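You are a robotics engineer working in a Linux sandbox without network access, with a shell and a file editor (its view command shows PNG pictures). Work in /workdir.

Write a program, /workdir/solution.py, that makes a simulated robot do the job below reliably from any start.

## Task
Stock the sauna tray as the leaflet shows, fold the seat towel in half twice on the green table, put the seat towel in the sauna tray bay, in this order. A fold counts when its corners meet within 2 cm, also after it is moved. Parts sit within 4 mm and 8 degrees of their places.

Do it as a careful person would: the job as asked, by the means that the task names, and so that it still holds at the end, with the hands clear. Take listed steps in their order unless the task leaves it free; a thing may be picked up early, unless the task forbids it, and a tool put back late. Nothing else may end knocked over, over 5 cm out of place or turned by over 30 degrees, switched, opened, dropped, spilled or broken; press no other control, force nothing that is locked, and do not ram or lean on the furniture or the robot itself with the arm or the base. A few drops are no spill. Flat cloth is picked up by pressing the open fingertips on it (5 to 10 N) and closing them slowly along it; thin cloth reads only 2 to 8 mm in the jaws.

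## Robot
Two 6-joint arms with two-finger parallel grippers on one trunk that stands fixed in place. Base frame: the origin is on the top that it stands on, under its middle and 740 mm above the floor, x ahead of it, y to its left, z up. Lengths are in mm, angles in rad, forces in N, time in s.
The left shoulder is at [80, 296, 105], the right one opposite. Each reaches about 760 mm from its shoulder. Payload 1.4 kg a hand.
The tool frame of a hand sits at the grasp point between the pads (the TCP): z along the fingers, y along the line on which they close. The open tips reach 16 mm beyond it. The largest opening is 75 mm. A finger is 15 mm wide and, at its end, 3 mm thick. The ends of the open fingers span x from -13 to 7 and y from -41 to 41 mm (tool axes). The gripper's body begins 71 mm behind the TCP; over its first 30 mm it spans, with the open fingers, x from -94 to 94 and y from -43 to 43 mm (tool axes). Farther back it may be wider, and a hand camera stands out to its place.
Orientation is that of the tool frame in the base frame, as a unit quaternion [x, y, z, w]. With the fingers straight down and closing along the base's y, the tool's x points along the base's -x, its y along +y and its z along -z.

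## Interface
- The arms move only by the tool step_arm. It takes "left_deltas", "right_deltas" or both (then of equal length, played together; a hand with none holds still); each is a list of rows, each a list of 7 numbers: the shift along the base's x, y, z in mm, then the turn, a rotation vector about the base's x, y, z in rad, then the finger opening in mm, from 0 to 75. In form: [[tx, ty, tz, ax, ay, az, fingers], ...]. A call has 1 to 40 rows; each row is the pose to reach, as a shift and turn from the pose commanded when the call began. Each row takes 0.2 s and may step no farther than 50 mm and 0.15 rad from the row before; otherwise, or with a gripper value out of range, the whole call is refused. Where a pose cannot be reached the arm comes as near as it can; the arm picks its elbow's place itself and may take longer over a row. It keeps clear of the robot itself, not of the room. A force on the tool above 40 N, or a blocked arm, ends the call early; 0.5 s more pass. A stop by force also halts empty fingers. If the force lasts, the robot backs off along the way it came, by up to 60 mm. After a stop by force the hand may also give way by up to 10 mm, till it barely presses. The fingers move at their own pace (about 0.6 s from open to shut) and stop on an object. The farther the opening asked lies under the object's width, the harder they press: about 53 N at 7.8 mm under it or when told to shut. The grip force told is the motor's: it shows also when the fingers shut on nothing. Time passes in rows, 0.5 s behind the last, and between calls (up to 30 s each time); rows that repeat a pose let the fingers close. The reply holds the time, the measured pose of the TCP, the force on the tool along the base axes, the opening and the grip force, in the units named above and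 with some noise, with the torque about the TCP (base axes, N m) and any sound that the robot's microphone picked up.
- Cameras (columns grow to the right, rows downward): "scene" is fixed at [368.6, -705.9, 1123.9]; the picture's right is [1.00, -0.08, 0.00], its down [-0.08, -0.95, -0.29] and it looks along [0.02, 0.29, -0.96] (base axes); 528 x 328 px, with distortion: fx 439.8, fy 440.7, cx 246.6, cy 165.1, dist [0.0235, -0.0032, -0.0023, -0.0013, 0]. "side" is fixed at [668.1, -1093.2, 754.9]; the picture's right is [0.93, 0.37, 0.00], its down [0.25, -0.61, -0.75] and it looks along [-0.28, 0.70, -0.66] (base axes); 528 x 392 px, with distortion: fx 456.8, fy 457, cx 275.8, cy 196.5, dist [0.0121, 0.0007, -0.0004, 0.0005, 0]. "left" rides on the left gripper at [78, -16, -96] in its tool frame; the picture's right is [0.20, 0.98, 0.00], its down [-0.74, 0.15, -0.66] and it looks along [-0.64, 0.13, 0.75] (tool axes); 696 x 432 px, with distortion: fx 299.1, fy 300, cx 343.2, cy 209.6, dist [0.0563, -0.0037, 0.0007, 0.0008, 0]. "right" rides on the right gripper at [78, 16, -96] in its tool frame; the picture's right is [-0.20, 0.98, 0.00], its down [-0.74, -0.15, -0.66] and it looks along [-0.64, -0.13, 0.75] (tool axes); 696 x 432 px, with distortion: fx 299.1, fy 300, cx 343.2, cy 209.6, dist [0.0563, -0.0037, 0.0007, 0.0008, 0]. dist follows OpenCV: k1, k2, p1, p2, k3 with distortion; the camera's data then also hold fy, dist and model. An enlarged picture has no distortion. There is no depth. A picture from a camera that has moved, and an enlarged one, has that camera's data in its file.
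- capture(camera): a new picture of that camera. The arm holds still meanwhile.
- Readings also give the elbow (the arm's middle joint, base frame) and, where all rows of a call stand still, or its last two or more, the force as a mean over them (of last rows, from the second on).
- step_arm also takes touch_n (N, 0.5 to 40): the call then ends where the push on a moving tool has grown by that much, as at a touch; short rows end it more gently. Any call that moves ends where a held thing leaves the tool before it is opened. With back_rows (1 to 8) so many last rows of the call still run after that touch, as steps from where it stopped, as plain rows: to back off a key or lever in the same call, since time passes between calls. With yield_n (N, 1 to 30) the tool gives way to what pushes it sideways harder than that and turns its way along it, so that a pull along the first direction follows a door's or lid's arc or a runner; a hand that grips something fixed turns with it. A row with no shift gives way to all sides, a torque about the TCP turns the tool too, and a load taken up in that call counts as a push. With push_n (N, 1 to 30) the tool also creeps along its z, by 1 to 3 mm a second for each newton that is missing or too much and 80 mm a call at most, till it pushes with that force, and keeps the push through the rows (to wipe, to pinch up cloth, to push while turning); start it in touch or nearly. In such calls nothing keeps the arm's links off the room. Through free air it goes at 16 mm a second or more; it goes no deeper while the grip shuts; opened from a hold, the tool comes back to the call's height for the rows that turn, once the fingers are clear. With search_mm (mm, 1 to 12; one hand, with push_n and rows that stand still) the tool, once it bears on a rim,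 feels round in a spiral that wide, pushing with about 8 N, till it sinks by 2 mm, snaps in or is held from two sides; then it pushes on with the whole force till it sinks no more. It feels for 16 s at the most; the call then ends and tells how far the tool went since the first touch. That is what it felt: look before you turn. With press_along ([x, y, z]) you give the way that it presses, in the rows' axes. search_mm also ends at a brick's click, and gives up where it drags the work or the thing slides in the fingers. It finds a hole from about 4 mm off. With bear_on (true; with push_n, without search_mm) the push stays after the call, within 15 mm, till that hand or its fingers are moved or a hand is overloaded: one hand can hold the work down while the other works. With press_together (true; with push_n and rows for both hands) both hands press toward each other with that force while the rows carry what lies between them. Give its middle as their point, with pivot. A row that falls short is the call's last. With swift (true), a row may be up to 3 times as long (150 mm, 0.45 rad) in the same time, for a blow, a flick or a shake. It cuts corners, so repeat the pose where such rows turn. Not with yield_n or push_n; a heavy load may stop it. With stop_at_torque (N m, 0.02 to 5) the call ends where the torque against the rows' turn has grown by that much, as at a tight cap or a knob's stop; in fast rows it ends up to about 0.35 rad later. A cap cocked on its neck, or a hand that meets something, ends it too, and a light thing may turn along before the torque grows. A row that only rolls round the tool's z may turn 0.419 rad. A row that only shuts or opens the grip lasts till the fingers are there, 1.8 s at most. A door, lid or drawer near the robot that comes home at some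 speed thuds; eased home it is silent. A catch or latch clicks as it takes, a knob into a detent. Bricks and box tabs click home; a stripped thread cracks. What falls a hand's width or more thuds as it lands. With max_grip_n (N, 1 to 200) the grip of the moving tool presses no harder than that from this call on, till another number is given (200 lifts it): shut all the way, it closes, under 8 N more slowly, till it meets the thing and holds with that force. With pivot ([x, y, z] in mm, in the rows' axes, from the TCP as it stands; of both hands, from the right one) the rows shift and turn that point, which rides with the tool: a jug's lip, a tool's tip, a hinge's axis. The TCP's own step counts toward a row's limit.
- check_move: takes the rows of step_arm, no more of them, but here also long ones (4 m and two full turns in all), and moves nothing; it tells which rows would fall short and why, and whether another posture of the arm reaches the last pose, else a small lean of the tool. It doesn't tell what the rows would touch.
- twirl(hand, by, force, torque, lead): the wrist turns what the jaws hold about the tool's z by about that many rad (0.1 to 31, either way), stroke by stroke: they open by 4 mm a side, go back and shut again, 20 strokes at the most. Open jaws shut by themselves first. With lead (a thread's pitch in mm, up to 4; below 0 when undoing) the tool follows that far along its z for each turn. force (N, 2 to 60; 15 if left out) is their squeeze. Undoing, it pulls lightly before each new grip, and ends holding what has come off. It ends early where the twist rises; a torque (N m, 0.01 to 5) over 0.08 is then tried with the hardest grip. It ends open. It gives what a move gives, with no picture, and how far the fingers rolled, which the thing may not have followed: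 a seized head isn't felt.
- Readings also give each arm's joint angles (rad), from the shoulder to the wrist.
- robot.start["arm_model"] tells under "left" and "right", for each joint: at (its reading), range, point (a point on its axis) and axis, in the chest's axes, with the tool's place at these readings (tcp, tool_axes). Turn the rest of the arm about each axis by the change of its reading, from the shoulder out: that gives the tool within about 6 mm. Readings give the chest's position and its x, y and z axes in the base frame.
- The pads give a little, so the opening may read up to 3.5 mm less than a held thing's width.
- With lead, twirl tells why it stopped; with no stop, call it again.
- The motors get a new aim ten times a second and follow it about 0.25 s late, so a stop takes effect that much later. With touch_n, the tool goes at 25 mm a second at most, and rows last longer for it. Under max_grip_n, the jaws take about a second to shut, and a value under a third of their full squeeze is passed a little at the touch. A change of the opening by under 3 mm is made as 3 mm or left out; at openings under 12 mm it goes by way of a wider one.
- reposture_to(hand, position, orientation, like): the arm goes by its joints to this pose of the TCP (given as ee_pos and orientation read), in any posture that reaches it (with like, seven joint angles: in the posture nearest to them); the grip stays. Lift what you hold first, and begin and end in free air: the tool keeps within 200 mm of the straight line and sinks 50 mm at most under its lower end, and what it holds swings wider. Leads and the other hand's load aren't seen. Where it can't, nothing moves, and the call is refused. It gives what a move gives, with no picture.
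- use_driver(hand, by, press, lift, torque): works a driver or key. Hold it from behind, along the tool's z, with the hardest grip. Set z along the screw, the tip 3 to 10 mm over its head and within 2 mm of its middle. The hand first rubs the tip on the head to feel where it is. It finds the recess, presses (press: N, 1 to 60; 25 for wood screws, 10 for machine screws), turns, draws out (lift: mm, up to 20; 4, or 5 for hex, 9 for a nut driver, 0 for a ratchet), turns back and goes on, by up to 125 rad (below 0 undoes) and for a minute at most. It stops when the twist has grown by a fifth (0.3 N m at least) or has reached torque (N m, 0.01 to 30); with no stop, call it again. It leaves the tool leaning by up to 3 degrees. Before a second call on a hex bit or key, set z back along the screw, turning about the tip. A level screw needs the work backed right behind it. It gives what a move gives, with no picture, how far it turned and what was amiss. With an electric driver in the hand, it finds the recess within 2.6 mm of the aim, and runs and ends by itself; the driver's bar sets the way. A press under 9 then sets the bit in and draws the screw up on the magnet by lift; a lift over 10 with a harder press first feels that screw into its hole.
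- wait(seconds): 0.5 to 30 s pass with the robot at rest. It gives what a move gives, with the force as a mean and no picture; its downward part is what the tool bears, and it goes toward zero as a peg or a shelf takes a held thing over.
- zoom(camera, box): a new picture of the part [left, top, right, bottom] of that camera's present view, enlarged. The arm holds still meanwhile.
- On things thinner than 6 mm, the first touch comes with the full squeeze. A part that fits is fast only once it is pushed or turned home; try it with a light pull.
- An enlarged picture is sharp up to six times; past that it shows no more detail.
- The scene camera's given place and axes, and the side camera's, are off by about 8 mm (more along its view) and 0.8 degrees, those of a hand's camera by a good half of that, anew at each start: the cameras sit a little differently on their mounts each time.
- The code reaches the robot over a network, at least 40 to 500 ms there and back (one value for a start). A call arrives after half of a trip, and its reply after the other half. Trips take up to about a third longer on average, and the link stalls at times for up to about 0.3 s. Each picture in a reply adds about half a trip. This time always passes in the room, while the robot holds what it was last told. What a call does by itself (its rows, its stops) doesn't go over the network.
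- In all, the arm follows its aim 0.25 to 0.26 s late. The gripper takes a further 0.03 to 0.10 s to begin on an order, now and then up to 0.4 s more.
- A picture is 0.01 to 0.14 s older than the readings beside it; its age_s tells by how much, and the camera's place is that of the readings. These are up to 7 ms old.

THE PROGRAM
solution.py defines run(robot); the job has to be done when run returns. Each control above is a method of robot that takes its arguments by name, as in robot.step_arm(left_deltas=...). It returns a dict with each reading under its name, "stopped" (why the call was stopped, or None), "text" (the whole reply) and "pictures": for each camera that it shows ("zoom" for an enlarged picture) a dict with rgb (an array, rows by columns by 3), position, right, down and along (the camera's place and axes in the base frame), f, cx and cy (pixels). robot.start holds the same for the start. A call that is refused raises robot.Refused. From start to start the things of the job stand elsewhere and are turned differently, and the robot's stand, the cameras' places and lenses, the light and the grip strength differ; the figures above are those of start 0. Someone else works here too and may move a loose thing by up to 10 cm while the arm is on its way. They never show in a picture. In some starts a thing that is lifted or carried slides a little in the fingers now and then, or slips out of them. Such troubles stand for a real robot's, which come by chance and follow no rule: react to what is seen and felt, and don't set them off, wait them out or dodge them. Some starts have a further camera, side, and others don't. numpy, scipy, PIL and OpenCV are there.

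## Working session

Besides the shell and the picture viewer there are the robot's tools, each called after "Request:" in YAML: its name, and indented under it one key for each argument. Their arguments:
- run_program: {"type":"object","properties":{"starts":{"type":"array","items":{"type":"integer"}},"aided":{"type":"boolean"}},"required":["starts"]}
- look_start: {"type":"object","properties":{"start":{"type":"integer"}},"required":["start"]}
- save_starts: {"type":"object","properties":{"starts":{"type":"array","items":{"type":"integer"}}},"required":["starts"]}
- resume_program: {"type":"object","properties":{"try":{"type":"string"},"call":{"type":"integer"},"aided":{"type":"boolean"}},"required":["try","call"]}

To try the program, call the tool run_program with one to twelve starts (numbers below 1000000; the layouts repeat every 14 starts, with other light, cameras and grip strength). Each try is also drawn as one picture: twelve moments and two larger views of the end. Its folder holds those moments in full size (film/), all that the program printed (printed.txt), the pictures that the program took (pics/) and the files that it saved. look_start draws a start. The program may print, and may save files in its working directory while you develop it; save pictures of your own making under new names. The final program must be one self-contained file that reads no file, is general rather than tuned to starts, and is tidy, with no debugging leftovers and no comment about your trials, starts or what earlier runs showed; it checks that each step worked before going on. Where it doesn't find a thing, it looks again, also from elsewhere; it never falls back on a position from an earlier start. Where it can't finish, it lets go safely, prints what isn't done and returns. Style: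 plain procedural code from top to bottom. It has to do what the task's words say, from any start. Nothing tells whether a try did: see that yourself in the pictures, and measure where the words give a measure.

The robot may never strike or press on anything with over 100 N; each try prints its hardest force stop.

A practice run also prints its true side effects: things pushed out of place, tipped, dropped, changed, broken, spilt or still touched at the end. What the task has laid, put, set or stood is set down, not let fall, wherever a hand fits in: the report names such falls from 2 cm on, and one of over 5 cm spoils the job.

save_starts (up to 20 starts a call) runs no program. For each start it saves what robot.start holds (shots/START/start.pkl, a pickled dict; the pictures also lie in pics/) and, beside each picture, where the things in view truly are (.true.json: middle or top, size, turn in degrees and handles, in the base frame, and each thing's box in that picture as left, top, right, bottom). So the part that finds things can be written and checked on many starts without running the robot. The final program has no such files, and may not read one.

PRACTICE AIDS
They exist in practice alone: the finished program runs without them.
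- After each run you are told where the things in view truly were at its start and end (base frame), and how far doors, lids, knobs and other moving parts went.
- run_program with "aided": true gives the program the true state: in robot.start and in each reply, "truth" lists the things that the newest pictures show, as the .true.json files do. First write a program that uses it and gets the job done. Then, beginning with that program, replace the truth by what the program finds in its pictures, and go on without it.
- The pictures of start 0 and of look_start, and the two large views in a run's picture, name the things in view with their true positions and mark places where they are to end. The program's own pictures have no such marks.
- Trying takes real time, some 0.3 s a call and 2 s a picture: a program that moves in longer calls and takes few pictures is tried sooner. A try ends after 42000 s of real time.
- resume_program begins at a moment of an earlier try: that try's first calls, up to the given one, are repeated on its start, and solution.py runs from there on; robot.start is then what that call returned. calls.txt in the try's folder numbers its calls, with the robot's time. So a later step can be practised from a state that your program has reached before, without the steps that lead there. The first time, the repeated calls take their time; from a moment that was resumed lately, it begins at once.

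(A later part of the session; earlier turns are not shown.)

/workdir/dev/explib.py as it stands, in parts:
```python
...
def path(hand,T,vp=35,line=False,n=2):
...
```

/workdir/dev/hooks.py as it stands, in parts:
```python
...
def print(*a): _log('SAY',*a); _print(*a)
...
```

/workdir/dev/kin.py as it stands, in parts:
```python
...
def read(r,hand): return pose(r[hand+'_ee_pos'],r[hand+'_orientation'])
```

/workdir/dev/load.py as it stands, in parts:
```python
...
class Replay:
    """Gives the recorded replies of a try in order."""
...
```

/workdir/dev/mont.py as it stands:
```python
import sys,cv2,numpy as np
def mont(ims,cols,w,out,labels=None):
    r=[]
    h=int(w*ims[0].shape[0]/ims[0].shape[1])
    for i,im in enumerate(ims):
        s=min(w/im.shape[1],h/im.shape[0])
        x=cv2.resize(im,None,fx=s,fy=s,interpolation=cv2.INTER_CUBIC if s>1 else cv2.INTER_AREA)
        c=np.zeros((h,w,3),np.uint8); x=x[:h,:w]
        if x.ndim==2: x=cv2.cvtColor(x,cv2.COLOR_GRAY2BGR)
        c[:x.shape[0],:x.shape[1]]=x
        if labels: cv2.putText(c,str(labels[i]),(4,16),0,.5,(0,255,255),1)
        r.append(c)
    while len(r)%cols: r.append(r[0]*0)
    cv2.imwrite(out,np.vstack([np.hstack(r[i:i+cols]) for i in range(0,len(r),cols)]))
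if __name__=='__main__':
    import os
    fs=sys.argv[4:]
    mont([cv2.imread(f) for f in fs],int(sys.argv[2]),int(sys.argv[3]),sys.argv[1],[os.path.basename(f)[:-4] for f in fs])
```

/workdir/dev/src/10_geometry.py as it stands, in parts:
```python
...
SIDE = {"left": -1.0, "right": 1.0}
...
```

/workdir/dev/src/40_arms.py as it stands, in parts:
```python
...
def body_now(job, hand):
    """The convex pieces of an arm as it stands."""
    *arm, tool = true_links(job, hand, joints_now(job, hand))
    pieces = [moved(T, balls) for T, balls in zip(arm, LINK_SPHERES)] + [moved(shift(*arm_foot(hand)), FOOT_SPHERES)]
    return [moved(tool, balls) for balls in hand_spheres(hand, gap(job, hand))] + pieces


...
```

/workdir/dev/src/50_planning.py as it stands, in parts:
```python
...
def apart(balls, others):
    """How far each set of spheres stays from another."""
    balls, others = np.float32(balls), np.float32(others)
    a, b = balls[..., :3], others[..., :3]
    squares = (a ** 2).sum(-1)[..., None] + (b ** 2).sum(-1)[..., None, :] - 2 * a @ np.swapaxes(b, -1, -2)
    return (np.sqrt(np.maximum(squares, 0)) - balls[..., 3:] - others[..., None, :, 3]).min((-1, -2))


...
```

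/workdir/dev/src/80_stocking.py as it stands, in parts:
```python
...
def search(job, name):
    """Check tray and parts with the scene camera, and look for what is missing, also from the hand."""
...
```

```bash
cd /workdir && cat > dev/t94.py <<'E'
exec(open('/workdir/dev/load.py').read())
names=['f','f','f','f','rail','motor','cam','bracket','fore','wrist','upper']
import re
# actual arm distances in all step replies of first fold in 065 and 066
for run in sorted(os.path.basename(f) for f in glob.glob('/workdir/runs/06[56]_start*')) if (os:=__import__('os')) else 0:
    try: R=Replay(run)
    except Exception as e: print(run,'no');continue
    keys=list(R.rec['states'])
    out=[]
    for j,k in enumerate(keys):
        if k[1] in('first_fold','second_fold'):
            end=next((x[0] for x in keys[j+1:] if x[1] in('inspect_fold','free_hands')),len(R.rec['calls']))
            job=SimpleNamespace(**pickle.loads(R.rec['states'][k])); ds=[]
            for i in range(k[0],end):
                n,kw,r=R.rec['calls'][i]
                if n=='step_arm':
                    job.reading=r
                    b={h:np.vstack(body_now(job,h)) for h in SIDE}
                    ds.append((float(apart(b['left'],b['right'])),i+1,bool(re.search('short|near|blocked|could not|limit',r['text']))))
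            m=min(ds); out.append('%s@%d min %.0f@%d%s'%(k[1][:3],k[0],m[0],m[1],' SHORT%s'%[d[1] for d in ds if d[2]] if any(d[2] for d in ds) else ''))
    print(run,'; '.join(out))
E
python dev/t94.py; sed -n '/FIRST_FOLD/,/FREE_HANDS/p' runs/066_start132/log.txt | head -80 | cut -c1-170
```

```text
065_start112 
065_start113 no
065_start114 no
065_start115 no
065_start116 fir@430 min -2@465; sec@478 min 17@495
065_start117 
065_start118 
065_start119 no
065_start120 
065_start121 
065_start122 fir@335 min -5@366; sec@375 min 23@395; sec@409 min 21@424
065_start123 fir@325 min 8@357; sec@365 min 27@384
066_start132 fir@382 min 52@409; fir@478 min 54@506; fir@572 min 53@597; fir@838 min 53@864
066_start133 fir@339 min 57@363; fir@431 min 54@455; fir@522 min 55@547
066_start134 fir@514 min 50@539; fir@650 min 24@684; sec@692 min 24@715; fir@1122 min 26@1158; sec@1166 min 23@1186
066_start135 fir@404 min 55@429 SHORT[429]; fir@494 min 55@518 SHORT[518]; fir@586 min 56@614 SHORT[614]
066_start136 fir@441 min 48@465; fir@529 min 53@558; fir@671 min 24@709; sec@715 min 19@734
066_start137 fir@449 min 48@478; fir@548 min 48@573; fir@640 min 44@667; fir@736 min 45@761
066_start138 fir@515 min 51@544; fir@611 min 53@637; fir@703 min 53@729
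066_start139 fir@376 min 46@401; fir@470 min 39@495; fir@946 min 62@985
066_start140 fir@430 min 34@467; sec@475 min 20@494
066_start141 fir@409 min 49@439; fir@507 min 49@538; fir@606 min 50@630; fir@781 min 45@808
066_start142 fir@353 min 56@378; fir@947 min 18@981; sec@989 min 27@1010 SHORT[1009, 1010]; sec@1018 min 17@1036 SHORT[1037]
066_start143 
382 t664 FIRST_FOLD
382 t664 TAKE_TIP left
383 t668   step l 16 d 29.9 -184.6 -159.4 at 195 18 128 F -2 2 -1 gap 74.8 0.1  
384 t669   step l 3 d 2.6 -3.1 -58.9 at 197 14 70 F -1 0 1 gap 74.8 0.1  
385 t669  outline l385 532 TRUE 198 36 3 | 298 -286 3 | 490 -217 31 | 417 98 31 open 0.57
385 t669 CLOSER
385 t669  corner 198 40 square 92 runs [86 90] true#0 err 0.0 3.7 2.0
385 t669 PINCH
386 t670   step l 4 d 0.8 6.8 -32.6 at 198 20 37 F 0 -0 1 gap 50.8 0.0  
387 t673   step l 8 d 0.0 0.0 0.0 at 199 20 25 F -2 0 9 gap 50.8 0.0 {'push_n': 7} 
388 t674   step l 4 d 0.0 0.0 0.0 at 199 20 25 F -1 0 9 gap 50.8 0.0 {'push_n': 7} 
389 t676   step l 9 d 13.6 -9.5 1.4 at 212 14 25 F -3 0 9 gap 13.2 0.1 {'push_n': 7} 
390 t677   step l 3 d 4.8 -3.2 1.0 at 218 10 26 F -2 2 6 gap 3.6 7.0 {'max_grip_n': 200} 
391 t679   step l 1 d 0.0 0.0 0.0 at 219 10 26 F -2 -0 9 gap 2.6 35.6 {'max_grip_n': 40} 
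392 t680   step l 1 d 0.0 0.0 0.0 at 219 10 26 F -2 1 5 gap 2.4 58.0 {'max_grip_n': 200} 
392 t680 PINCHED left 2.4 2.4 1.4 0.6 yaw -125 lean 9
393 t680 TOOK left [0] -4 -0 6 gap 2.4
393 t680 TAKE_TIP right
394 t685   step r 20 d 476.3 192.5 -185.1 at 309 -364 148 F -1 -0 -0 gap 75.0 0.1  
395 t686   step r 3 d -15.3 94.2 -26.5 at 293 -270 121 F 2 0 -0 gap 75.0 0.1  
396 t687   step r 3 d 0.3 -0.4 -58.6 at 292 -270 63 F -0 1 0 gap 75.0 0.1  
397 t687  outline r397 260 TRUE 223 25 13 | 295 -281 3 | 489 -218 31 | 416 99 31 open 0.56
397 t687 CLOSER
397 t687  corner 293 -279 square 92 runs [72 50] true#1 err -1.7 2.1 2.0
397 t687 PINCH
398 t689   step r 4 d -3.9 5.8 -32.6 at 289 -264 31 F -1 -0 1 gap 51.0 0.0  
399 t691   step r 8 d 0.0 0.0 0.0 at 288 -264 16 F -0 -2 11 gap 51.0 0.1 {'push_n': 7} 
400 t692   step r 4 d 0.0 0.0 0.0 at 288 -264 17 F 1 -1 7 gap 51.0 0.0 {'push_n': 7} 
401 t695   step r 9 d 15.0 7.9 0.4 at 301 -256 16 F -1 -2 9 gap 12.4 0.0 {'push_n': 7} 
402 t696   step r 3 d 5.0 2.7 0.9 at 306 -252 17 F -3 -2 7 gap 4.6 12.0 {'max_grip_n': 200} 
403 t697   step r 1 d 0.0 0.0 0.0 at 307 -252 17 F -2 -1 7 gap 2.8 36.2 {'max_grip_n': 40} 
404 t698   step r 1 d 0.0 0.0 0.0 at 307 -252 18 F -1 -2 6 gap 2.8 57.5 {'max_grip_n': 200} 
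404 t698 PINCHED right 2.8 -1.3 2.1 -1.1 yaw -62 lean 9
405 t698 TOOK right [1] -14 1 13 gap 2.8
406 t703   step l 20 d 24.5 24.3 387.8 at 240 32 410 F 0 0 -2 gap 2.4 58.0  
406 t703   step r 20 d 28.5 5.3 384.8 at 336 -248 397 F -1 0 -1 gap 2.4 57.9  
407 t704   step l 1 d 1.8 2.6 23.8 at 241 36 430 F 0 0 -1 gap 2.4 57.9  
407 t704   step r 1 d -1.4 1.3 23.1 at 334 -248 421 F 0 0 1 gap 2.4 57.7  
408 t708   step l 20 d -92.7 -194.1 5.4 at 152 -158 439 F 1 1 -3 gap 2.4 57.9  
408 t708   step r 20 d 63.9 -78.0 -0.2 at 397 -322 420 F 0 0 1 gap 2.4 58.1  
409 t710   step l 5 d -20.6 -53.5 -2.8 at 134 -211 437 F 2 2 -1 gap 2.4 57.8  
409 t710   step r 5 d 9.6 -17.0 0.3 at 404 -338 419 F -1 -0 1 gap 2.4 57.8  
410 t715   step l 20 d 48.3 194.4 -119.9 at 182 -22 320 F 2 -2 1 gap 2.4 57.7  
410 t715   step r 20 d 56.3 201.1 -109.9 at 458 -141 309 F -0 1 1 gap 2.4 57.8  
411 t718   step l 10 d 52.6 107.7 -104.1 at 238 84 215 F 2 -1 1 gap 2.4 57.2  
411 t718   step r 10 d 53.0 108.5 -99.2 at 510 -33 212 F -5 -0 -2 gap 2.4 57.8  
412 t718  outline l412 689 TRUE 240 88 203 | 525 -32 202 | 456 -258 3 | 145 -148 9 open 0.67
412 t718  corner 138 -151 square 93 runs [168 208] true#3 err -6.6 -2.7 -4.0
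412 t718  corner 560 -216 BLUNT 24 runs [38 12] true#2 err 103.6 41.5 2.0
413 t718  outline r413 397 TRUE 240 88 203 | 525 -32 200 | 456 -258 3 | 145 -148 9 open 0.68
413 t718  corner 490 -167 BLUNT 53 runs [12 68] true#2 err 33.6 90.7 2.0
413 t718  corner 490 -167 BLUNT 53 runs [12 68] true#2 err 33.6 90.7 2.0
414 t721   step l 12 d -68.9 -136.9 -109.1 at 168 -52 106 F 2 0 -0 gap 2.4 58.2  
414 t721   step r 12 d -63.4 -134.4 -114.7 at 449 -163 101 F 0 2 0 gap 2.4 58.1  
415 t721  outline l415 894 TRUE 176 -41 90 | 461 -164 86 | 457 -257 3 | 145 -148 9 open 0.58
415 t721  corner 138 -154 square 89 runs [184  66] true#3 err -6.9 -6.1 -4.0
415 t721  corner 638 -326 BLUNT 33 runs [38 12] true#2 err 181.0 -69.0 2.0
416 t721  outline r416 325 TRUE 176 -41 90 | 461 -164 86 | 457 -257 3 | 145 -148 9 open 0.58
416 t721  corner 355 -226 BLUNT 81 runs [ 12 120] true#2 err -102.1 30.8 2.0
416 t721  corner 457 -259 square 92 runs [108  84] true#2 err -0.3 -2.2 2.0
416 t721 SAY Trying again: the arms would meet.
416 t721 FREE_HANDS
478 t848 FIRST_FOLD
478 t848 TAKE_TIP left
479 t852   step l 16 d 50.6 -186.6 -158.9 at 215 14 128 F -1 2 -0 gap 74.8 0.2  
480 t853   step l 3 d 2.5 -2.6 -59.5 at 218 11 70 F -0 0 0 gap 74.8 0.1  
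481 t853  outline l481 535 TRUE 216 32 3 | 345 -276 3 | 489 -209 27 | 427 86 3 open 0.52
481 t853 CLOSER
481 t853  corner 216 33 square 98 runs [86 90] true#0 err 0.3 1.3 2.0
481 t853 PINCH
482 t855   step l 4 d 0.0 5.0 -32.7 at 218 17 37 F -0 0 1 gap 50.8 0.0  
483 t856   step l 1 d -0.3 -1.2 0.9 at 218 16 36 F 0 -1 -0 gap 50.8 0.0  
484 t858   step l 8 d 0.0 0.0 0.0 at 218 16 24 F -0 -2 9 gap 50.8 0.1 {'push_n': 7} 
485 t859   step l 4 d 0.0 0.0 0.0 at 218 16 24 F -1 -2 6 gap 50.8 0.0 {'push_n': 7} 
486 t862   step l 9 d 14.4 -8.2 1.5 at 230 11 25 F -3 0 11 gap 13.0 0.8 {'push_n': 7} 
487 t863   step l 3 d 5.0 -2.7 1.0 at 237 8 26 F -2 2 5 gap 3.6 9.5 {'max_grip_n': 200} 
488 t864   step l 1 d 0.0 0.0 0.0 at 238 8 26 F -2 1 5 gap 2.8 36.1 {'max_grip_n': 40} 
489 t865   step l 1 d 0.0 0.0 0.0 at 238 8 26 F -1 0 8 gap 2.4 58.0 {'max_grip_n': 200} 
489 t865 PINCHED left 2.4 0.2 3.5 -0.6 yaw -120 lean 9
490 t865 TOOK left [0] -4 1 3 gap 2.4
```

```bash
cd /workdir && cat > dev/t94.py <<'E'
exec(open('/workdir/dev/load.py').read())
names=['f','f','f','f','rail','motor','cam','bracket','upper','fore','wrist','foot']
import re,os
def pair(job):
    b={h:np.vstack(body_now(job,h)) for h in SIDE}
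    D=norm(b['left'][:,None,:3]-b['right'][:,:3],axis=2)-b['left'][:,None,3]-b['right'][:,3]
    a,c=np.unravel_index(D.argmin(),D.shape)
    cum=np.cumsum([len(p) for p in body_now(job,'left')])
    return '%.0f %s%s %s%s'%(D.min(),names[np.searchsorted(cum,a,'right')],b['left'][a].round(),names[np.searchsorted(cum,c,'right')],b['right'][c].round())
for run,a,b in (('065_start116',462,470),('065_start122',362,370),('066_start135',428,431),('066_start142',1007,1011),('066_start142',1035,1045)):
    R=Replay(run)
    for i in range(a,b):
        n,kw,r=R.rec['calls'][i-1]
        if n=='step_arm':
            job=R.job(i); print(run,i,np.round(r['left_ee_pos']),np.round(r['right_ee_pos']),pair(job),[l[:260] for l in r['text'].split('\n') if re.search('short|near|blocked|could not|limit',l)])
E
python dev/t94.py
```

```text
065_start116 464 [ 169. -119.   47.] [ 441. -231.   50.] -1 wrist[ 156. -210.  228.   40.] upper[ 172. -280.  231.   33.] []
065_start116 465 [ 167. -120.   36.] [ 442. -231.   37.] -2 wrist[ 152. -212.  216.   40.] upper[ 153. -281.  198.   33.] []
065_start116 467 [ 148. -127.   41.] [ 441. -251.   40.] -0 wrist[ 130. -219.  220.   40.] upper[ 152. -285.  199.   33.] []
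065_start116 468 [ 139. -119.  109.] [ 438. -260.  112.] 27 wrist[ 119. -213.  288.   40.] upper[ 185. -286.  267.   33.] []
065_start116 469 [166. 202. 285.] [ 438. -259.  112.] 418 f[142. 170. 378.  13.] upper[ 221. -285.  333.   33.] []
065_start122 363 [163. -38.  99.] [ 448. -168.  103.] 70 wrist[ 166. -112.  282.   40.] upper[ 203. -249.  284.   33.] []
065_start122 366 [ 150. -131.   47.] [ 438. -241.   46.] -5 wrist[ 148. -208.  227.   40.] upper[ 158. -276.  228.   33.] []
065_start122 367 [ 150. -132.   35.] [ 436. -242.   37.] -4 wrist[ 146. -210.  214.   40.] upper[ 158. -276.  228.   33.] []
065_start122 369 [ 130. -138.   41.] [ 434. -262.   41.] -4 wrist[ 125. -217.  220.   40.] upper[ 136. -281.  198.   33.] []
066_start135 428 [ 152. -173.  436.] [ 399. -327.  415.] 101 f[ 162. -175.  420.    2.] fore[ 103. -309.  408.   44.] []
066_start135 429 [ 136. -216.  433.] [ 407. -337.  409.] 55 f[ 147. -218.  420.    2.] fore[ 104. -308.  409.   44.] ['left hand out of reach, approached as far as the arm can: row 5 (row 5: the arm would meet the other arm; short by 5.0 mm and 0.017 rad)']
066_start135 430 [187. -18. 312.] [ 460. -139.  296.] 138 f[199. -28. 385.  13.] cam[ 332. -132.  354.   20.] []
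066_start142 1008 [199.  33. 145.] [ 167. -106.   23.] 31 f[169. -13. 202.  13.] wrist[109. -71. 194.  40.] []
066_start142 1009 [198.  30. 142.] [ 167. -106.   23.] 27 f[166. -15. 199.  13.] wrist[109. -71. 194.  40.] ['left hand out of reach, approached as far as the arm can: row 1 (row 1: the arm would meet the other arm; short by 11.0 mm and 0.07 rad)']
066_start142 1010 [198.  30. 142.] [ 167. -106.   23.] 27 f[165. -15. 199.  13.] wrist[109. -71. 194.  40.] ['left hand out of reach, approached as far as the arm can: row 1 (row 1: the arm would meet the other arm; short by 14.0 mm and 0.07 rad)']
066_start142 1035 [199.  33. 146.] [ 163. -123.   23.] 28 f[176. -12. 208.  13.] wrist[139. -83. 198.  40.] []
066_start142 1036 [194.  23. 135.] [ 163. -123.   23.] 17 f[165. -18. 197.  13.] wrist[139. -83. 198.  40.] []
066_start142 1037 [195.  24. 134.] [ 163. -123.   23.] 18 f[165. -17. 196.  13.] wrist[139. -83. 198.  40.] ['left hand out of reach, approached as far as the arm can: row 1 (row 1: the arm would meet the other arm; short by 17.0 mm and 0.0 rad)']
066_start142 1038 [195.  23. 134.] [ 166. -118.   25.] 17 f[165. -18. 196.  13.] wrist[140. -82. 201.  40.] []
066_start142 1039 [195.  23. 134.] [ 166. -118.   25.] 17 f[165. -18. 196.  13.] wrist[140. -82. 201.  40.] ['right hand out of reach, approached as far as the arm can: row 1 (row 1: the arm would meet the other arm; short by 11.0 mm and 0.0 rad)']
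066_start142 1040 [172. 193. 281.] [ 166. -118.   25.] 214 f[167. 165. 259.   2.] wrist[140. -82. 201.  40.] []
066_start142 1041 [166. 201. 285.] [ 166. -118.   25.] 221 f[165. 171. 266.   2.] wrist[140. -82. 201.  40.] []
066_start142 1042 [166. 201. 285.] [ 332. -410.  162.] 416 f[152. 166. 359.  13.] upper[   7. -272.  352.   33.] []
066_start142 1043 [166. 201. 285.] [ -14. -628.  270.] 385 f[152. 166. 359.  13.] fore[  69. -269.  359.   45.] []
066_start142 1044 [166. 201. 285.] [-167. -553.  331.] 392 f[152. 166. 359.  13.] fore[  84. -279.  360.   45.] []
```

```bash
cd /workdir && cat dev/x8.py; for s in 134 136 140; do echo == $s; grep -n -E "STACK|SIDES|TOOK|GRIP|PINCHED|SECOND_FOLD|FIRST_FOLD|STOW|SAY" runs/066_start$s/log.txt | sed -n '/FIRST_FOLD/,$p' | tail -n 22 | cut -d: -f2- | cut -c1-150; done; for s in 116 122 123; do echo == $s; grep -E "STACK|SIDES|TOOK|GRIP|PINCHED|SECOND_FOLD|FIRST_FOLD|STOW|SAY" runs/065_start$s/log.txt | sed -n '/SECOND_FOLD/,$p' | cut -c1-150; done
```

```text
def _true_pose(t): return shift(*t['centre'])@turn(2,np.radians(t['yaw']))@turn(0,-np.radians(t['tilt']))@shift(0,0,-t['size'][2]/2)
def _main(robot):
    global find_parts
    job=begin(robot)
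    def find_parts(job,camera):
        for n in PARTS:
            if _NAMES[n] in _D.truth: job.poses[n]=_true_pose(_D.truth[_NAMES[n]])
    prepare(job)
    overlook(job, "right", places_round((300, 120), 150, 150))
    note_room(job, look(job, "right"))
    calibrate_left(job, np.array([330, -150, 0]))
    for hand in ('left','right')*2:
        park(job,OTHER[hand]); overlook(job,hand,job.towel_places); _snap('VIEW')(job); look(job,hand); park(job,hand)
    t=_D.truth['seat towel']; C=np.array(t['own_corners'],float); towel=job.towel
    for hand in SIDE:
        park(job,OTHER[hand])
        for c in C[2:]:
            tip=SimpleNamespace(point=c,inward=unit((t['centre']-c)*[1,1,0]),layers=1)
            try:
                job.towel=None; p=plan_pinch(job,hand,tip,across(tip.inward),33).poses[0]
                travel(job,hand,joints_for(job,hand,shift(0,0,60)@p),75); _snap('CLOSE')(job); look(job,hand)
            except Trouble as e: _log('no',hand,e)
== 134
1122 t2504 FIRST_FOLD
1132 t2526 PINCHED left 2.9 1.3 2.5 -0.3 yaw -122 lean 9
1133 t2526 TOOK left [1] -6 -1 10 gap 2.9
1144 t2548 PINCHED right 2.3 -6.3 0.6 -2.2 yaw -59 lean 9
1145 t2548 TOOK right [0] -13 0 3 gap 2.3
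1159 t2581 GRIP right [0 3] -12 1 3 | -16 -24 27 gap 2.3
1166 t2596 SIDES 345 334 205 199
1166 t2596 STACK fold1 top-bottom near -0 12 6 far -4 0 6
1166 t2596 SECOND_FOLD
1179 t2629 PINCHED right 6.7 2.3 -3.0 -0.1 yaw -209 lean 18
1180 t2629 TOOK right [1 2] -24 1 -19 | -25 3 11 gap 6.7
1189 t2649 PINCHED left 4.2 2.4 -5.0 0.1 yaw -158 lean 19
1190 t2649 TOOK left []  gap 4.2
1197 t2674 GRIP right [0 1 2 3] -12 -35 10 | -18 3 -20 | -30 7 11 | -14 -41 14 gap 6.5
1204 t2690 SIDES 152 165 199 209
1204 t2690 STACK fold2 -3 4 3 | -7 4 9 | 9 -6 13 | 2 -3 26 max 19
1205 t2690 STOW
1217 t2717 PINCHED right 11.8 3.7 5.6 2.4 yaw -27 lean 37
1218 t2717 TOOK right [0 1 2 3] -25 -5 4 | -40 -6 -1 | -31 -0 -34 | -29 -7 15 gap 11.8
1224 t2734 GRIP right [0 1 2 3] -22 -4 9 | -37 -3 -0 | -30 1 -32 | -26 -5 19 gap 10.9
1229 t2746 STACK bay 0 4 9 | -7 4 15 | 8 -5 17 | -2 -2 28 max 17
1230 t2746 SAY The tray is stocked, and the folded towel lies in its bay.
== 136
671 t1418 FIRST_FOLD
682 t1439 PINCHED left 3.1 0.3 1.7 -0.3 yaw -119 lean 9
683 t1439 TOOK left [3] -7 4 14 gap 3.1
693 t1460 PINCHED right 2.6 -5.4 1.7 -1.3 yaw -56 lean 9
694 t1460 TOOK right [2] -24 -1 -1 gap 2.6
708 t1493 GRIP right [1 2] -18 -27 28 | -23 -3 0 gap 2.4
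715 t1508 SIDES 341 339 199 199
715 t1508 STACK fold1 top-bottom near -3 3 6 far -1 0 8
715 t1508 SECOND_FOLD
731 t1543 PINCHED right 7.9 4.0 0.4 -0.1 yaw -212 lean 18
732 t1543 TOOK right [0 3] -9 3 12 | -11 4 8 gap 7.9
743 t1565 PINCHED left 4.3 3.7 -4.2 -1.6 yaw -162 lean 19
744 t1565 TOOK left []  gap 4.3
751 t1591 GRIP right [0 1 2 3] -18 2 10 | -7 -46 6 | -10 -39 2 | -18 2 5 gap 6.2
758 t1608 SIDES 173 168 197 184
758 t1608 STACK fold2 -5 3 3 | -4 3 9 | 6 -17 10 | 3 11 27 max 28
759 t1608 STOW
771 t1633 PINCHED right 11.5 -0.5 7.7 2.1 yaw -33 lean 37
772 t1633 TOOK right [0 1 2 3] -30 3 -24 | -28 -9 13 | -29 -7 3 | -42 -7 -3 gap 11.5
778 t1650 GRIP right [0 1 2 3] -26 0 -19 | -23 -11 18 | -25 -8 7 | -38 -8 -1 gap 10.4
783 t1662 STACK bay -5 3 9 | 7 -14 12 | -4 5 15 | 2 6 28 max 22
784 t1662 SAY The tray is stocked, and the folded towel lies in its bay.
== 140
475 t858 SIDES 339 332 195 199
475 t858 STACK fold1 top-bottom near -1 -0 15 far -1 0 9
475 t858 SECOND_FOLD
491 t888 PINCHED right 6.5 4.7 -1.4 2.7 yaw -213 lean 18
492 t888 TOOK right [0 3] -17 1 14 | -15 0 -5 gap 6.5
505 t909 PINCHED left 4.3 2.7 -2.8 -1.3 yaw -160 lean 22
506 t909 TOOK left []  gap 4.3
513 t932 GRIP right [0 1 2 3] -19 4 13 | -11 -38 14 | -13 -32 10 | -9 3 -8 gap 6.2
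520 t948 SIDES 150 165 196 219
520 t948 STACK fold2 -0 10 3 | -0 10 8 | 1 -20 9 | -1 -0 28 max 30
521 t948 STOW
534 t970 PINCHED right 8.4 1.8 3.6 1.5 yaw -37 lean 37
535 t970 TOOK right [0 1 2 3] -29 5 -19 | -29 -9 8 | -31 0 3 | -21 -1 -31 gap 8.4
536 t972 SAY Trying again: the towel slipped out of the fingers.
542 t982 SIDES 149 167 194 217
542 t982 STACK fold2 4 13 3 | 0 -16 7 | 3 12 8 | -7 -8 22 max 29
543 t982 STOW
555 t1003 PINCHED right 8.7 2.7 3.6 0.6 yaw -39 lean 37
556 t1003 TOOK right [0 1 2 3] -28 4 -26 | -30 -12 6 | -32 -1 2 | -36 -2 -3 gap 8.7
562 t1018 GRIP right [0 1 2 3] -27 4 -25 | -29 -9 13 | -29 1 2 | -35 -1 -2 gap 8.4
567 t1029 STACK bay 2 12 9 | 4 -13 9 | -0 13 15 | -6 -13 26 max 26
568 t1029 SAY The tray is stocked, and the folded towel lies in its bay.
== 116
478 t772 SECOND_FOLD
492 t802 PINCHED right 8.6 3.7 -0.5 0.8 yaw -216 lean 18
493 t802 TOOK right [0 3] -25 -1 -17 | -10 1 1 gap 8.6
502 t817 PINCHED left 7.4 0.8 -1.0 -1.3 yaw -155 lean 22
503 t817 TOOK left []  gap 7.4
510 t839 GRIP right [0 1 2 3] -17 5 -17 | -9 -35 9 | -6 -43 7 | -6 5 2 gap 7.8
525 t878 SAY Trying again: the fold is not even.
544 t911 PINCHED left 0.0 -0.2 2.1 1.1 yaw 2 lean 11
545 t911 TOOK left []  gap 0.0
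555 t925 PINCHED left 0.0 -2.0 1.4 6.0 yaw 2 lean 11
556 t925 TOOK left []  gap 0.0
567 t942 PINCHED left 4.3 2.6 0.6 6.4 yaw 1 lean 15
568 t942 TOOK left []  gap 4.3
579 t960 PINCHED right 2.3 1.0 2.1 5.0 yaw -65 lean 9
580 t960 TOOK right []  gap 2.3
583 t966 SAY Trying again: the left arm fell short of its goal.
596 t998 GRIP right [2] 5 -51 36 gap 2.0
618 t1045 PINCHED left 0.0 1.7 1.5 4.4 yaw -40 lean 15
619 t1045 TOOK left []  gap 0.0
624 t1052 SAY Trying again: the towel is no longer where it was.
644 t1094 PINCHED left 7.0 -0.9 0.9 2.8 yaw -121 lean 9
645 t1094 TOOK left [1] 16 -7 1 gap 7.0
645 t1094 SAY Trying again: the right hand has no room to pinch the towel.
669 t1146 PINCHED left 4.3 -2.3 2.0 4.9 yaw -99 lean 9
670 t1146 TOOK left [0] 27 20 3 gap 4.3
679 t1166 PINCHED right 8.2 8.4 5.1 1.4 yaw 67 lean 35
680 t1166 TOOK right []  gap 8.2
680 t1166 SAY Trying again: the arms would meet.
706 t1229 PINCHED left 3.1 -1.2 3.1 0.9 yaw -99 lean 9
707 t1229 TOOK left [2] 3 -4 7 gap 3.1
711 t1240 SAY Trying again: the towel is no longer where it was.
738 t1301 PINCHED left 3.5 7.2 -4.4 -3.4 yaw -60 lean 30
739 t1301 TOOK left [2] 1 3 -2 gap 3.5
749 t1322 PINCHED right 2.7 0.9 -2.8 1.1 yaw -264 lean 9
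750 t1322 TOOK right [1] 7 0 -17 gap 2.7
761 t1348 GRIP right [1] 4 1 -20 gap 2.7
783 t1393 PINCHED left 3.1 1.6 1.0 -0.7 yaw -127 lean 9
784 t1393 TOOK left [3] 4 -5 11 gap 3.1
794 t1410 PINCHED right 3.9 -2.4 0.1 -1.2 yaw -35 lean 9
795 t1410 TOOK right [0] 0 2 3 gap 3.9
806 t1436 GRIP right [0] -6 2 2 gap 2.7
808 t1440 SAY Trying again: the towel would not lie flat.
826 t1481 PINCHED left 2.7 -0.0 2.6 -0.5 yaw -115 lean 9
827 t1481 TOOK left [2] 0 -4 2 gap 2.7
837 t1498 PINCHED right 3.1 -1.5 -0.7 -1.5 yaw -21 lean 9
838 t1498 TOOK right [1] 1 1 11 gap 3.1
849 t1525 GRIP right [0 1] 33 23 25 | -5 1 11 gap 2.7
871 t1572 PINCHED left 3.1 4.0 1.0 -0.6 yaw -61 lean 9
872 t1572 TOOK left [2] -2 3 9 gap 3.1
882 t1592 PINCHED right 4.3 5.4 0.4 2.1 yaw -101 lean 9
883 t1592 TOOK right []  gap 4.3
901 t1632 GRIP right [0] -43 -27 6 gap 3.1
923 t1678 PINCHED left 4.3 -2.4 3.3 -2.5 yaw -73 lean 9
924 t1678 TOOK left [2] 50 7 15 gap 4.3
935 t1697 PINCHED right 4.7 -3.6 0.5 7.3 yaw -36 lean 9
936 t1697 TOOK right []  gap 4.7
936 t1697 SAY Trying again: no room for the left arm to move the towel.
960 t1747 PINCHED right 6.6 -2.8 -1.7 4.6 yaw -26 lean 9
961 t1747 TOOK right [0] -6 -25 16 gap 6.6
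966 t1762 GRIP right [0] -51 -11 18 gap 3.1
987 t1805 PINCHED left 3.1 0.2 0.8 4.1 yaw -108 lean 9
988 t1805 TOOK left []  gap 3.1
999 t1827 PINCHED right 0.0 22.8 8.7 -2.6 yaw -255 lean 41
1000 t1827 TOOK right [0] 29 -1 -36 gap 0.0
1005 t1833 SAY Trying again: the towel is not to be seen.
1032 t1898 PINCHED left 0.0 -2.0 1.8 4.7 yaw 23 lean 9
1033 t1898 TOOK left []  gap 0.0
1038 t1905 SAY Trying again: the left hand can't reach along its way.
1051 t1933 SAY Trying again: the towel is no longer where it was.
1055 t1940 SAY Trying again: the towel would not lie flat.
1071 t1971 PINCHED left 0.0 2.9 0.2 3.3 yaw -53 lean 19
1072 t1971 TOOK left []  gap 0.0
1084 t1988 PINCHED left 5.5 6.7 1.5 4.4 yaw -53 lean 19
1085 t1988 TOOK left [1] -55 10 39 gap 5.5
1096 t2009 PINCHED right 5.5 -1.0 2.9 2.2 yaw -53 lean 9
1097 t2009 TOOK right [3] 10 2 2 gap 5.5
1097 t2009 SAY Trying again: the arms would meet.
1124 t2072 PINCHED left 6.2 0.9 1.7 6.6 yaw 35 lean 15
1125 t2072 TOOK left [3] 26 32 14 gap 6.2
1136 t2092 PINCHED right 3.5 -1.6 1.0 -0.6 yaw -42 lean 9
1137 t2092 TOOK right [0] -4 2 2 gap 3.5
1137 t2092 SAY Trying again: the arms would meet.
1145 t2116 GRIP right [0] -8 2 2 gap 3.5
1165 t2159 PINCHED left 5.9 0.4 1.9 1.7 yaw -138 lean 9
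1166 t2159 TOOK left []  gap 5.9
1175 t2177 PINCHED right 4.7 -5.2 -5.3 11.1 yaw 22 lean 9
1176 t2177 TOOK right [3] 6 29 31 gap 4.7
1188 t2205 GRIP right [3] 17 -32 30 gap 4.3
1208 t2250 PINCHED left 3.1 1.0 -0.9 -3.0 yaw 26 lean 19
1209 t2250 TOOK left [1] -7 6 -0 gap 3.1
1218 t2268 PINCHED right 7.4 7.0 -1.9 3.4 yaw 79 lean 9
1219 t2268 TOOK right [3] 42 -6 18 gap 7.4
1235 t2304 GRIP right [3] 20 8 26 gap 3.1
1255 t2346 PINCHED left 3.5 5.6 -1.0 -4.0 yaw 19 lean 30
1256 t2346 TOOK left [1] -3 6 1 gap 3.5
1267 t2368 PINCHED right 5.9 -0.7 -1.8 1.3 yaw -267 lean 9
1268 t2368 TOOK right []  gap 5.9
1277 t2390 GRIP right []  gap 5.5
1298 t2434 PINCHED left 2.7 1.2 2.2 -0.7 yaw -117 lean 9
1299 t2434 TOOK left [0] 1 -3 0 gap 2.7
1309 t2451 PINCHED right 2.7 -3.3 1.1 -1.6 yaw -30 lean 9
1310 t2451 TOOK right [3] -1 2 3 gap 2.7
1322 t2480 GRIP right [3] -7 2 3 gap 2.3
1342 t2524 PINCHED left 3.5 1.7 -0.1 -0.5 yaw -117 lean 9
1343 t2524 TOOK left [1] 6 -4 10 gap 3.5
1353 t2542 PINCHED right 2.7 -3.1 0.8 -1.4 yaw -22 lean 9
1354 t2542 TOOK right [2] 2 2 2 gap 2.7
1365 t2568 GRIP right [2] -5 2 2 gap 2.3
1371 t2584 SAY Stopped because the towel would not lie flat. Not done: the towel is not folded twice; the towel is not laid in the bay.
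== 122
375 t633 SECOND_FOLD
389 t661 PINCHED right 6.5 1.0 0.4 0.6 yaw -204 lean 25
390 t661 TOOK right [0 3] -23 3 -12 | -18 6 16 gap 6.5
398 t677 PINCHED left 4.5 2.8 -3.0 -1.1 yaw -156 lean 19
399 t677 TOOK left []  gap 4.5
399 t677 SAY Trying again: no room for the right arm to move the towel.
409 t718 SIDES 333 333 188 200
409 t718 STACK fold1 top-bottom near -0 5 7 far -1 6 6
409 t718 SECOND_FOLD
422 t744 PINCHED right 7.8 2.9 -0.4 1.2 yaw -210 lean 18
423 t744 TOOK right [0 3] -18 5 -18 | -16 6 14 gap 7.8
431 t760 PINCHED left 4.5 2.2 -3.1 -1.7 yaw -158 lean 22
432 t760 TOOK left []  gap 4.5
439 t783 GRIP right [0 1 2 3] -14 0 -23 | -16 -38 13 | -14 -46 11 | -21 3 9 gap 7.2
446 t797 SIDES 152 159 200 203
446 t797 STACK fold2 1 3 3 | 1 -8 8 | 0 10 8 | -2 -5 23 max 17
447 t797 STOW
458 t816 PINCHED right 10.8 2.0 1.4 -2.2 yaw -27 lean 37
459 t816 TOOK right [0 1 2 3] -32 -6 -11 | -30 -3 -12 | -36 -11 8 | -26 2 -35 gap 10.8
465 t831 GRIP right [0 1 2 3] -32 -6 -6 | -30 -3 -7 | -35 -10 15 | -27 2 -30 gap 10.2
470 t842 STACK bay 3 -0 9 | 1 -4 13 | 1 8 15 | -4 -4 30 max 13
471 t842 SAY The tray is stocked, and the folded towel lies in its bay.
== 123
365 t661 SECOND_FOLD
378 t690 PINCHED right 6.7 0.7 3.1 0.9 yaw -215 lean 29
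379 t690 TOOK right [0 3] -27 -4 -7 | -16 -0 23 gap 6.7
388 t707 PINCHED left 4.6 2.8 -2.0 -0.4 yaw -158 lean 18
389 t707 TOOK left []  gap 4.6
396 t730 GRIP right [0 1 2 3] -26 1 -9 | -13 -39 16 | -10 -48 14 | -20 10 25 gap 6.0
403 t745 SIDES 168 169 200 178
403 t745 STACK fold2 -2 1 3 | -2 8 9 | 6 -5 12 | -1 -4 27 max 15
404 t745 STOW
416 t768 PINCHED right 12.9 -2.5 3.9 -0.8 yaw -20 lean 37
417 t768 TOOK right [0 1 2 3] -38 -3 -5 | -31 -5 4 | -30 -7 13 | -28 4 -35 gap 12.9
423 t783 GRIP right [0 1 2 3] -32 -4 -3 | -24 -5 5 | -22 -7 17 | -22 2 -33 gap 11.0
428 t794 STACK bay 0 5 9 | -1 7 15 | 7 -6 16 | -6 -5 29 max 15
429 t794 SAY The tray is stocked, and the folded towel lies in its bay.
```

```bash
cd /workdir && cat dev/lk.py dev/looks.py dev/ed.py; sed -n '/^715.*SECOND_FOLD/,/PINCHED right 11/p' runs/066_start136/log.txt | grep -E "outline|PEEK|GRIP|TOOK" | cut -c1-60
```

```text
# lk.py run cols width n n n: chosen looks with outlines
import sys; want=list(map(int,sys.argv[4:])); sys.argv=sys.argv[:4]+['0','9999']
exec(open('/workdir/dev/looks.py').read().replace("ims=[]\n","ns=[n for n in ns if n in want]; ims=[]\n"))
# looks.py run cols width first last [camera]: montage of overlays with true towel corners
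exec(open('/workdir/dev/load.py').read())
R=Replay(sys.argv[1]);a,b=int(sys.argv[4]),int(sys.argv[5])
ns=[n for n,e in R.looks.items() if a<=n<=b and (len(sys.argv)<7 or e[2] in sys.argv[6])]
ims=[]
for n in ns:
    v=R.view(n); im=bgr(v); t=R.truth(n).get('seat towel')
    for e in R.rec['events']:
        if e[1]==n and e[0]=='outline':
            dots(im,project(v,e[2][e[2][:,3]>.5,:3][::2]),(0,255,255)); dots(im,project(v,e[2][e[2][:,3]<=.5,:3][::2]),(255,0,255))
        if e[1]==n and e[0]=='corner':
            c=e[2]; P=project(v,np.vstack([c.point,c.point+c.edges*c.runs[:,None]])).astype(int)
            for k in (1,2): cv2.line(im,tuple(P[0].tolist()),tuple(P[k].tolist()),(0,255,0) if c.square else (255,255,255),1)
    if t and 'own_corners' in t:
        for i,p in enumerate(project(v,np.array(t['own_corners']))):
            if abs(p).max()<3000: dots(im,p,(0,0,255),3); cv2.putText(im,str(i),(int(p[0])+4,int(p[1])-4),0,.6,(0,0,255),2)
    ims.append(im)
mont(ims,int(sys.argv[2]),int(sys.argv[3]),'/workdir/tmp/m.png',['%d %s'%(n,R.looks[n][2]) for n in ns])
def edit(p,*pairs):
    p='/workdir/dev/src/'+p if '/' not in p else p; s=open(p).read()
    for a,b in pairs:
        assert a in s,(p,a)
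        s=s.replace(a,b)
    open(p,'w').write(s)
def swap(p,start,end,new):
    p='/workdir/dev/src/'+p; s=open(p).read()
    a=s.index(start); b=s.index(end,a+1) if end else len(s)
    open(p,'w').write(s[:a]+new+s[b:])
719 t1518  outline r719 283 TRUE 125 -126 3 | 427 -261 3 | 4
723 t1528  outline r723 322 TRUE 125 -126 3 | 427 -261 3 | 4
732 t1543 TOOK right [0 3] -9 3 12 | -11 4 8 gap 7.9
736 t1552  outline l736 385 TRUE 156 -91 7 | 420 -261 3 | 42
744 t1565 TOOK left []  gap 4.3
751 t1591 GRIP right [0 1 2 3] -18 2 10 | -7 -46 6 | -10 -39
758 t1608  outline s758 366 TRUE 432 -257 27 | 422 -261 3 | 
759 t1608 PEEK  TRUE 432 -257 27 | 422 -261 3 | 423 -261 9 |
766 t1621  outline r766 256 TRUE 432 -257 27 | 422 -261 3 | 
```

```bash
cd /workdir && python dev/lk.py 066_start136 3 660 719 723 732 751 759 766 && cp tmp/m.png tmp/a.png; grep -E "outline|PEEK|GRIP|TOOK" runs/066_start140/log.txt | sed -n '/^479/,$p' | cut -c1-30 | head -12
```

```text
479 t867  outline r479 277 TRU
483 t875  outline r483 316 TRU
492 t888 TOOK right [0 3] -17 
496 t895  outline l496 735 TRU
506 t909 TOOK left []  gap 4.3
513 t932 GRIP right [0 1 2 3] 
520 t948  outline s520 371 TRU
521 t948 PEEK  TRUE 409 -264 2
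527 t957  outline r527 282 TRU
535 t970 TOOK right [0 1 2 3] 
542 t982  outline s542 371 TRU
543 t982 PEEK  TRUE 388 -284 2
```

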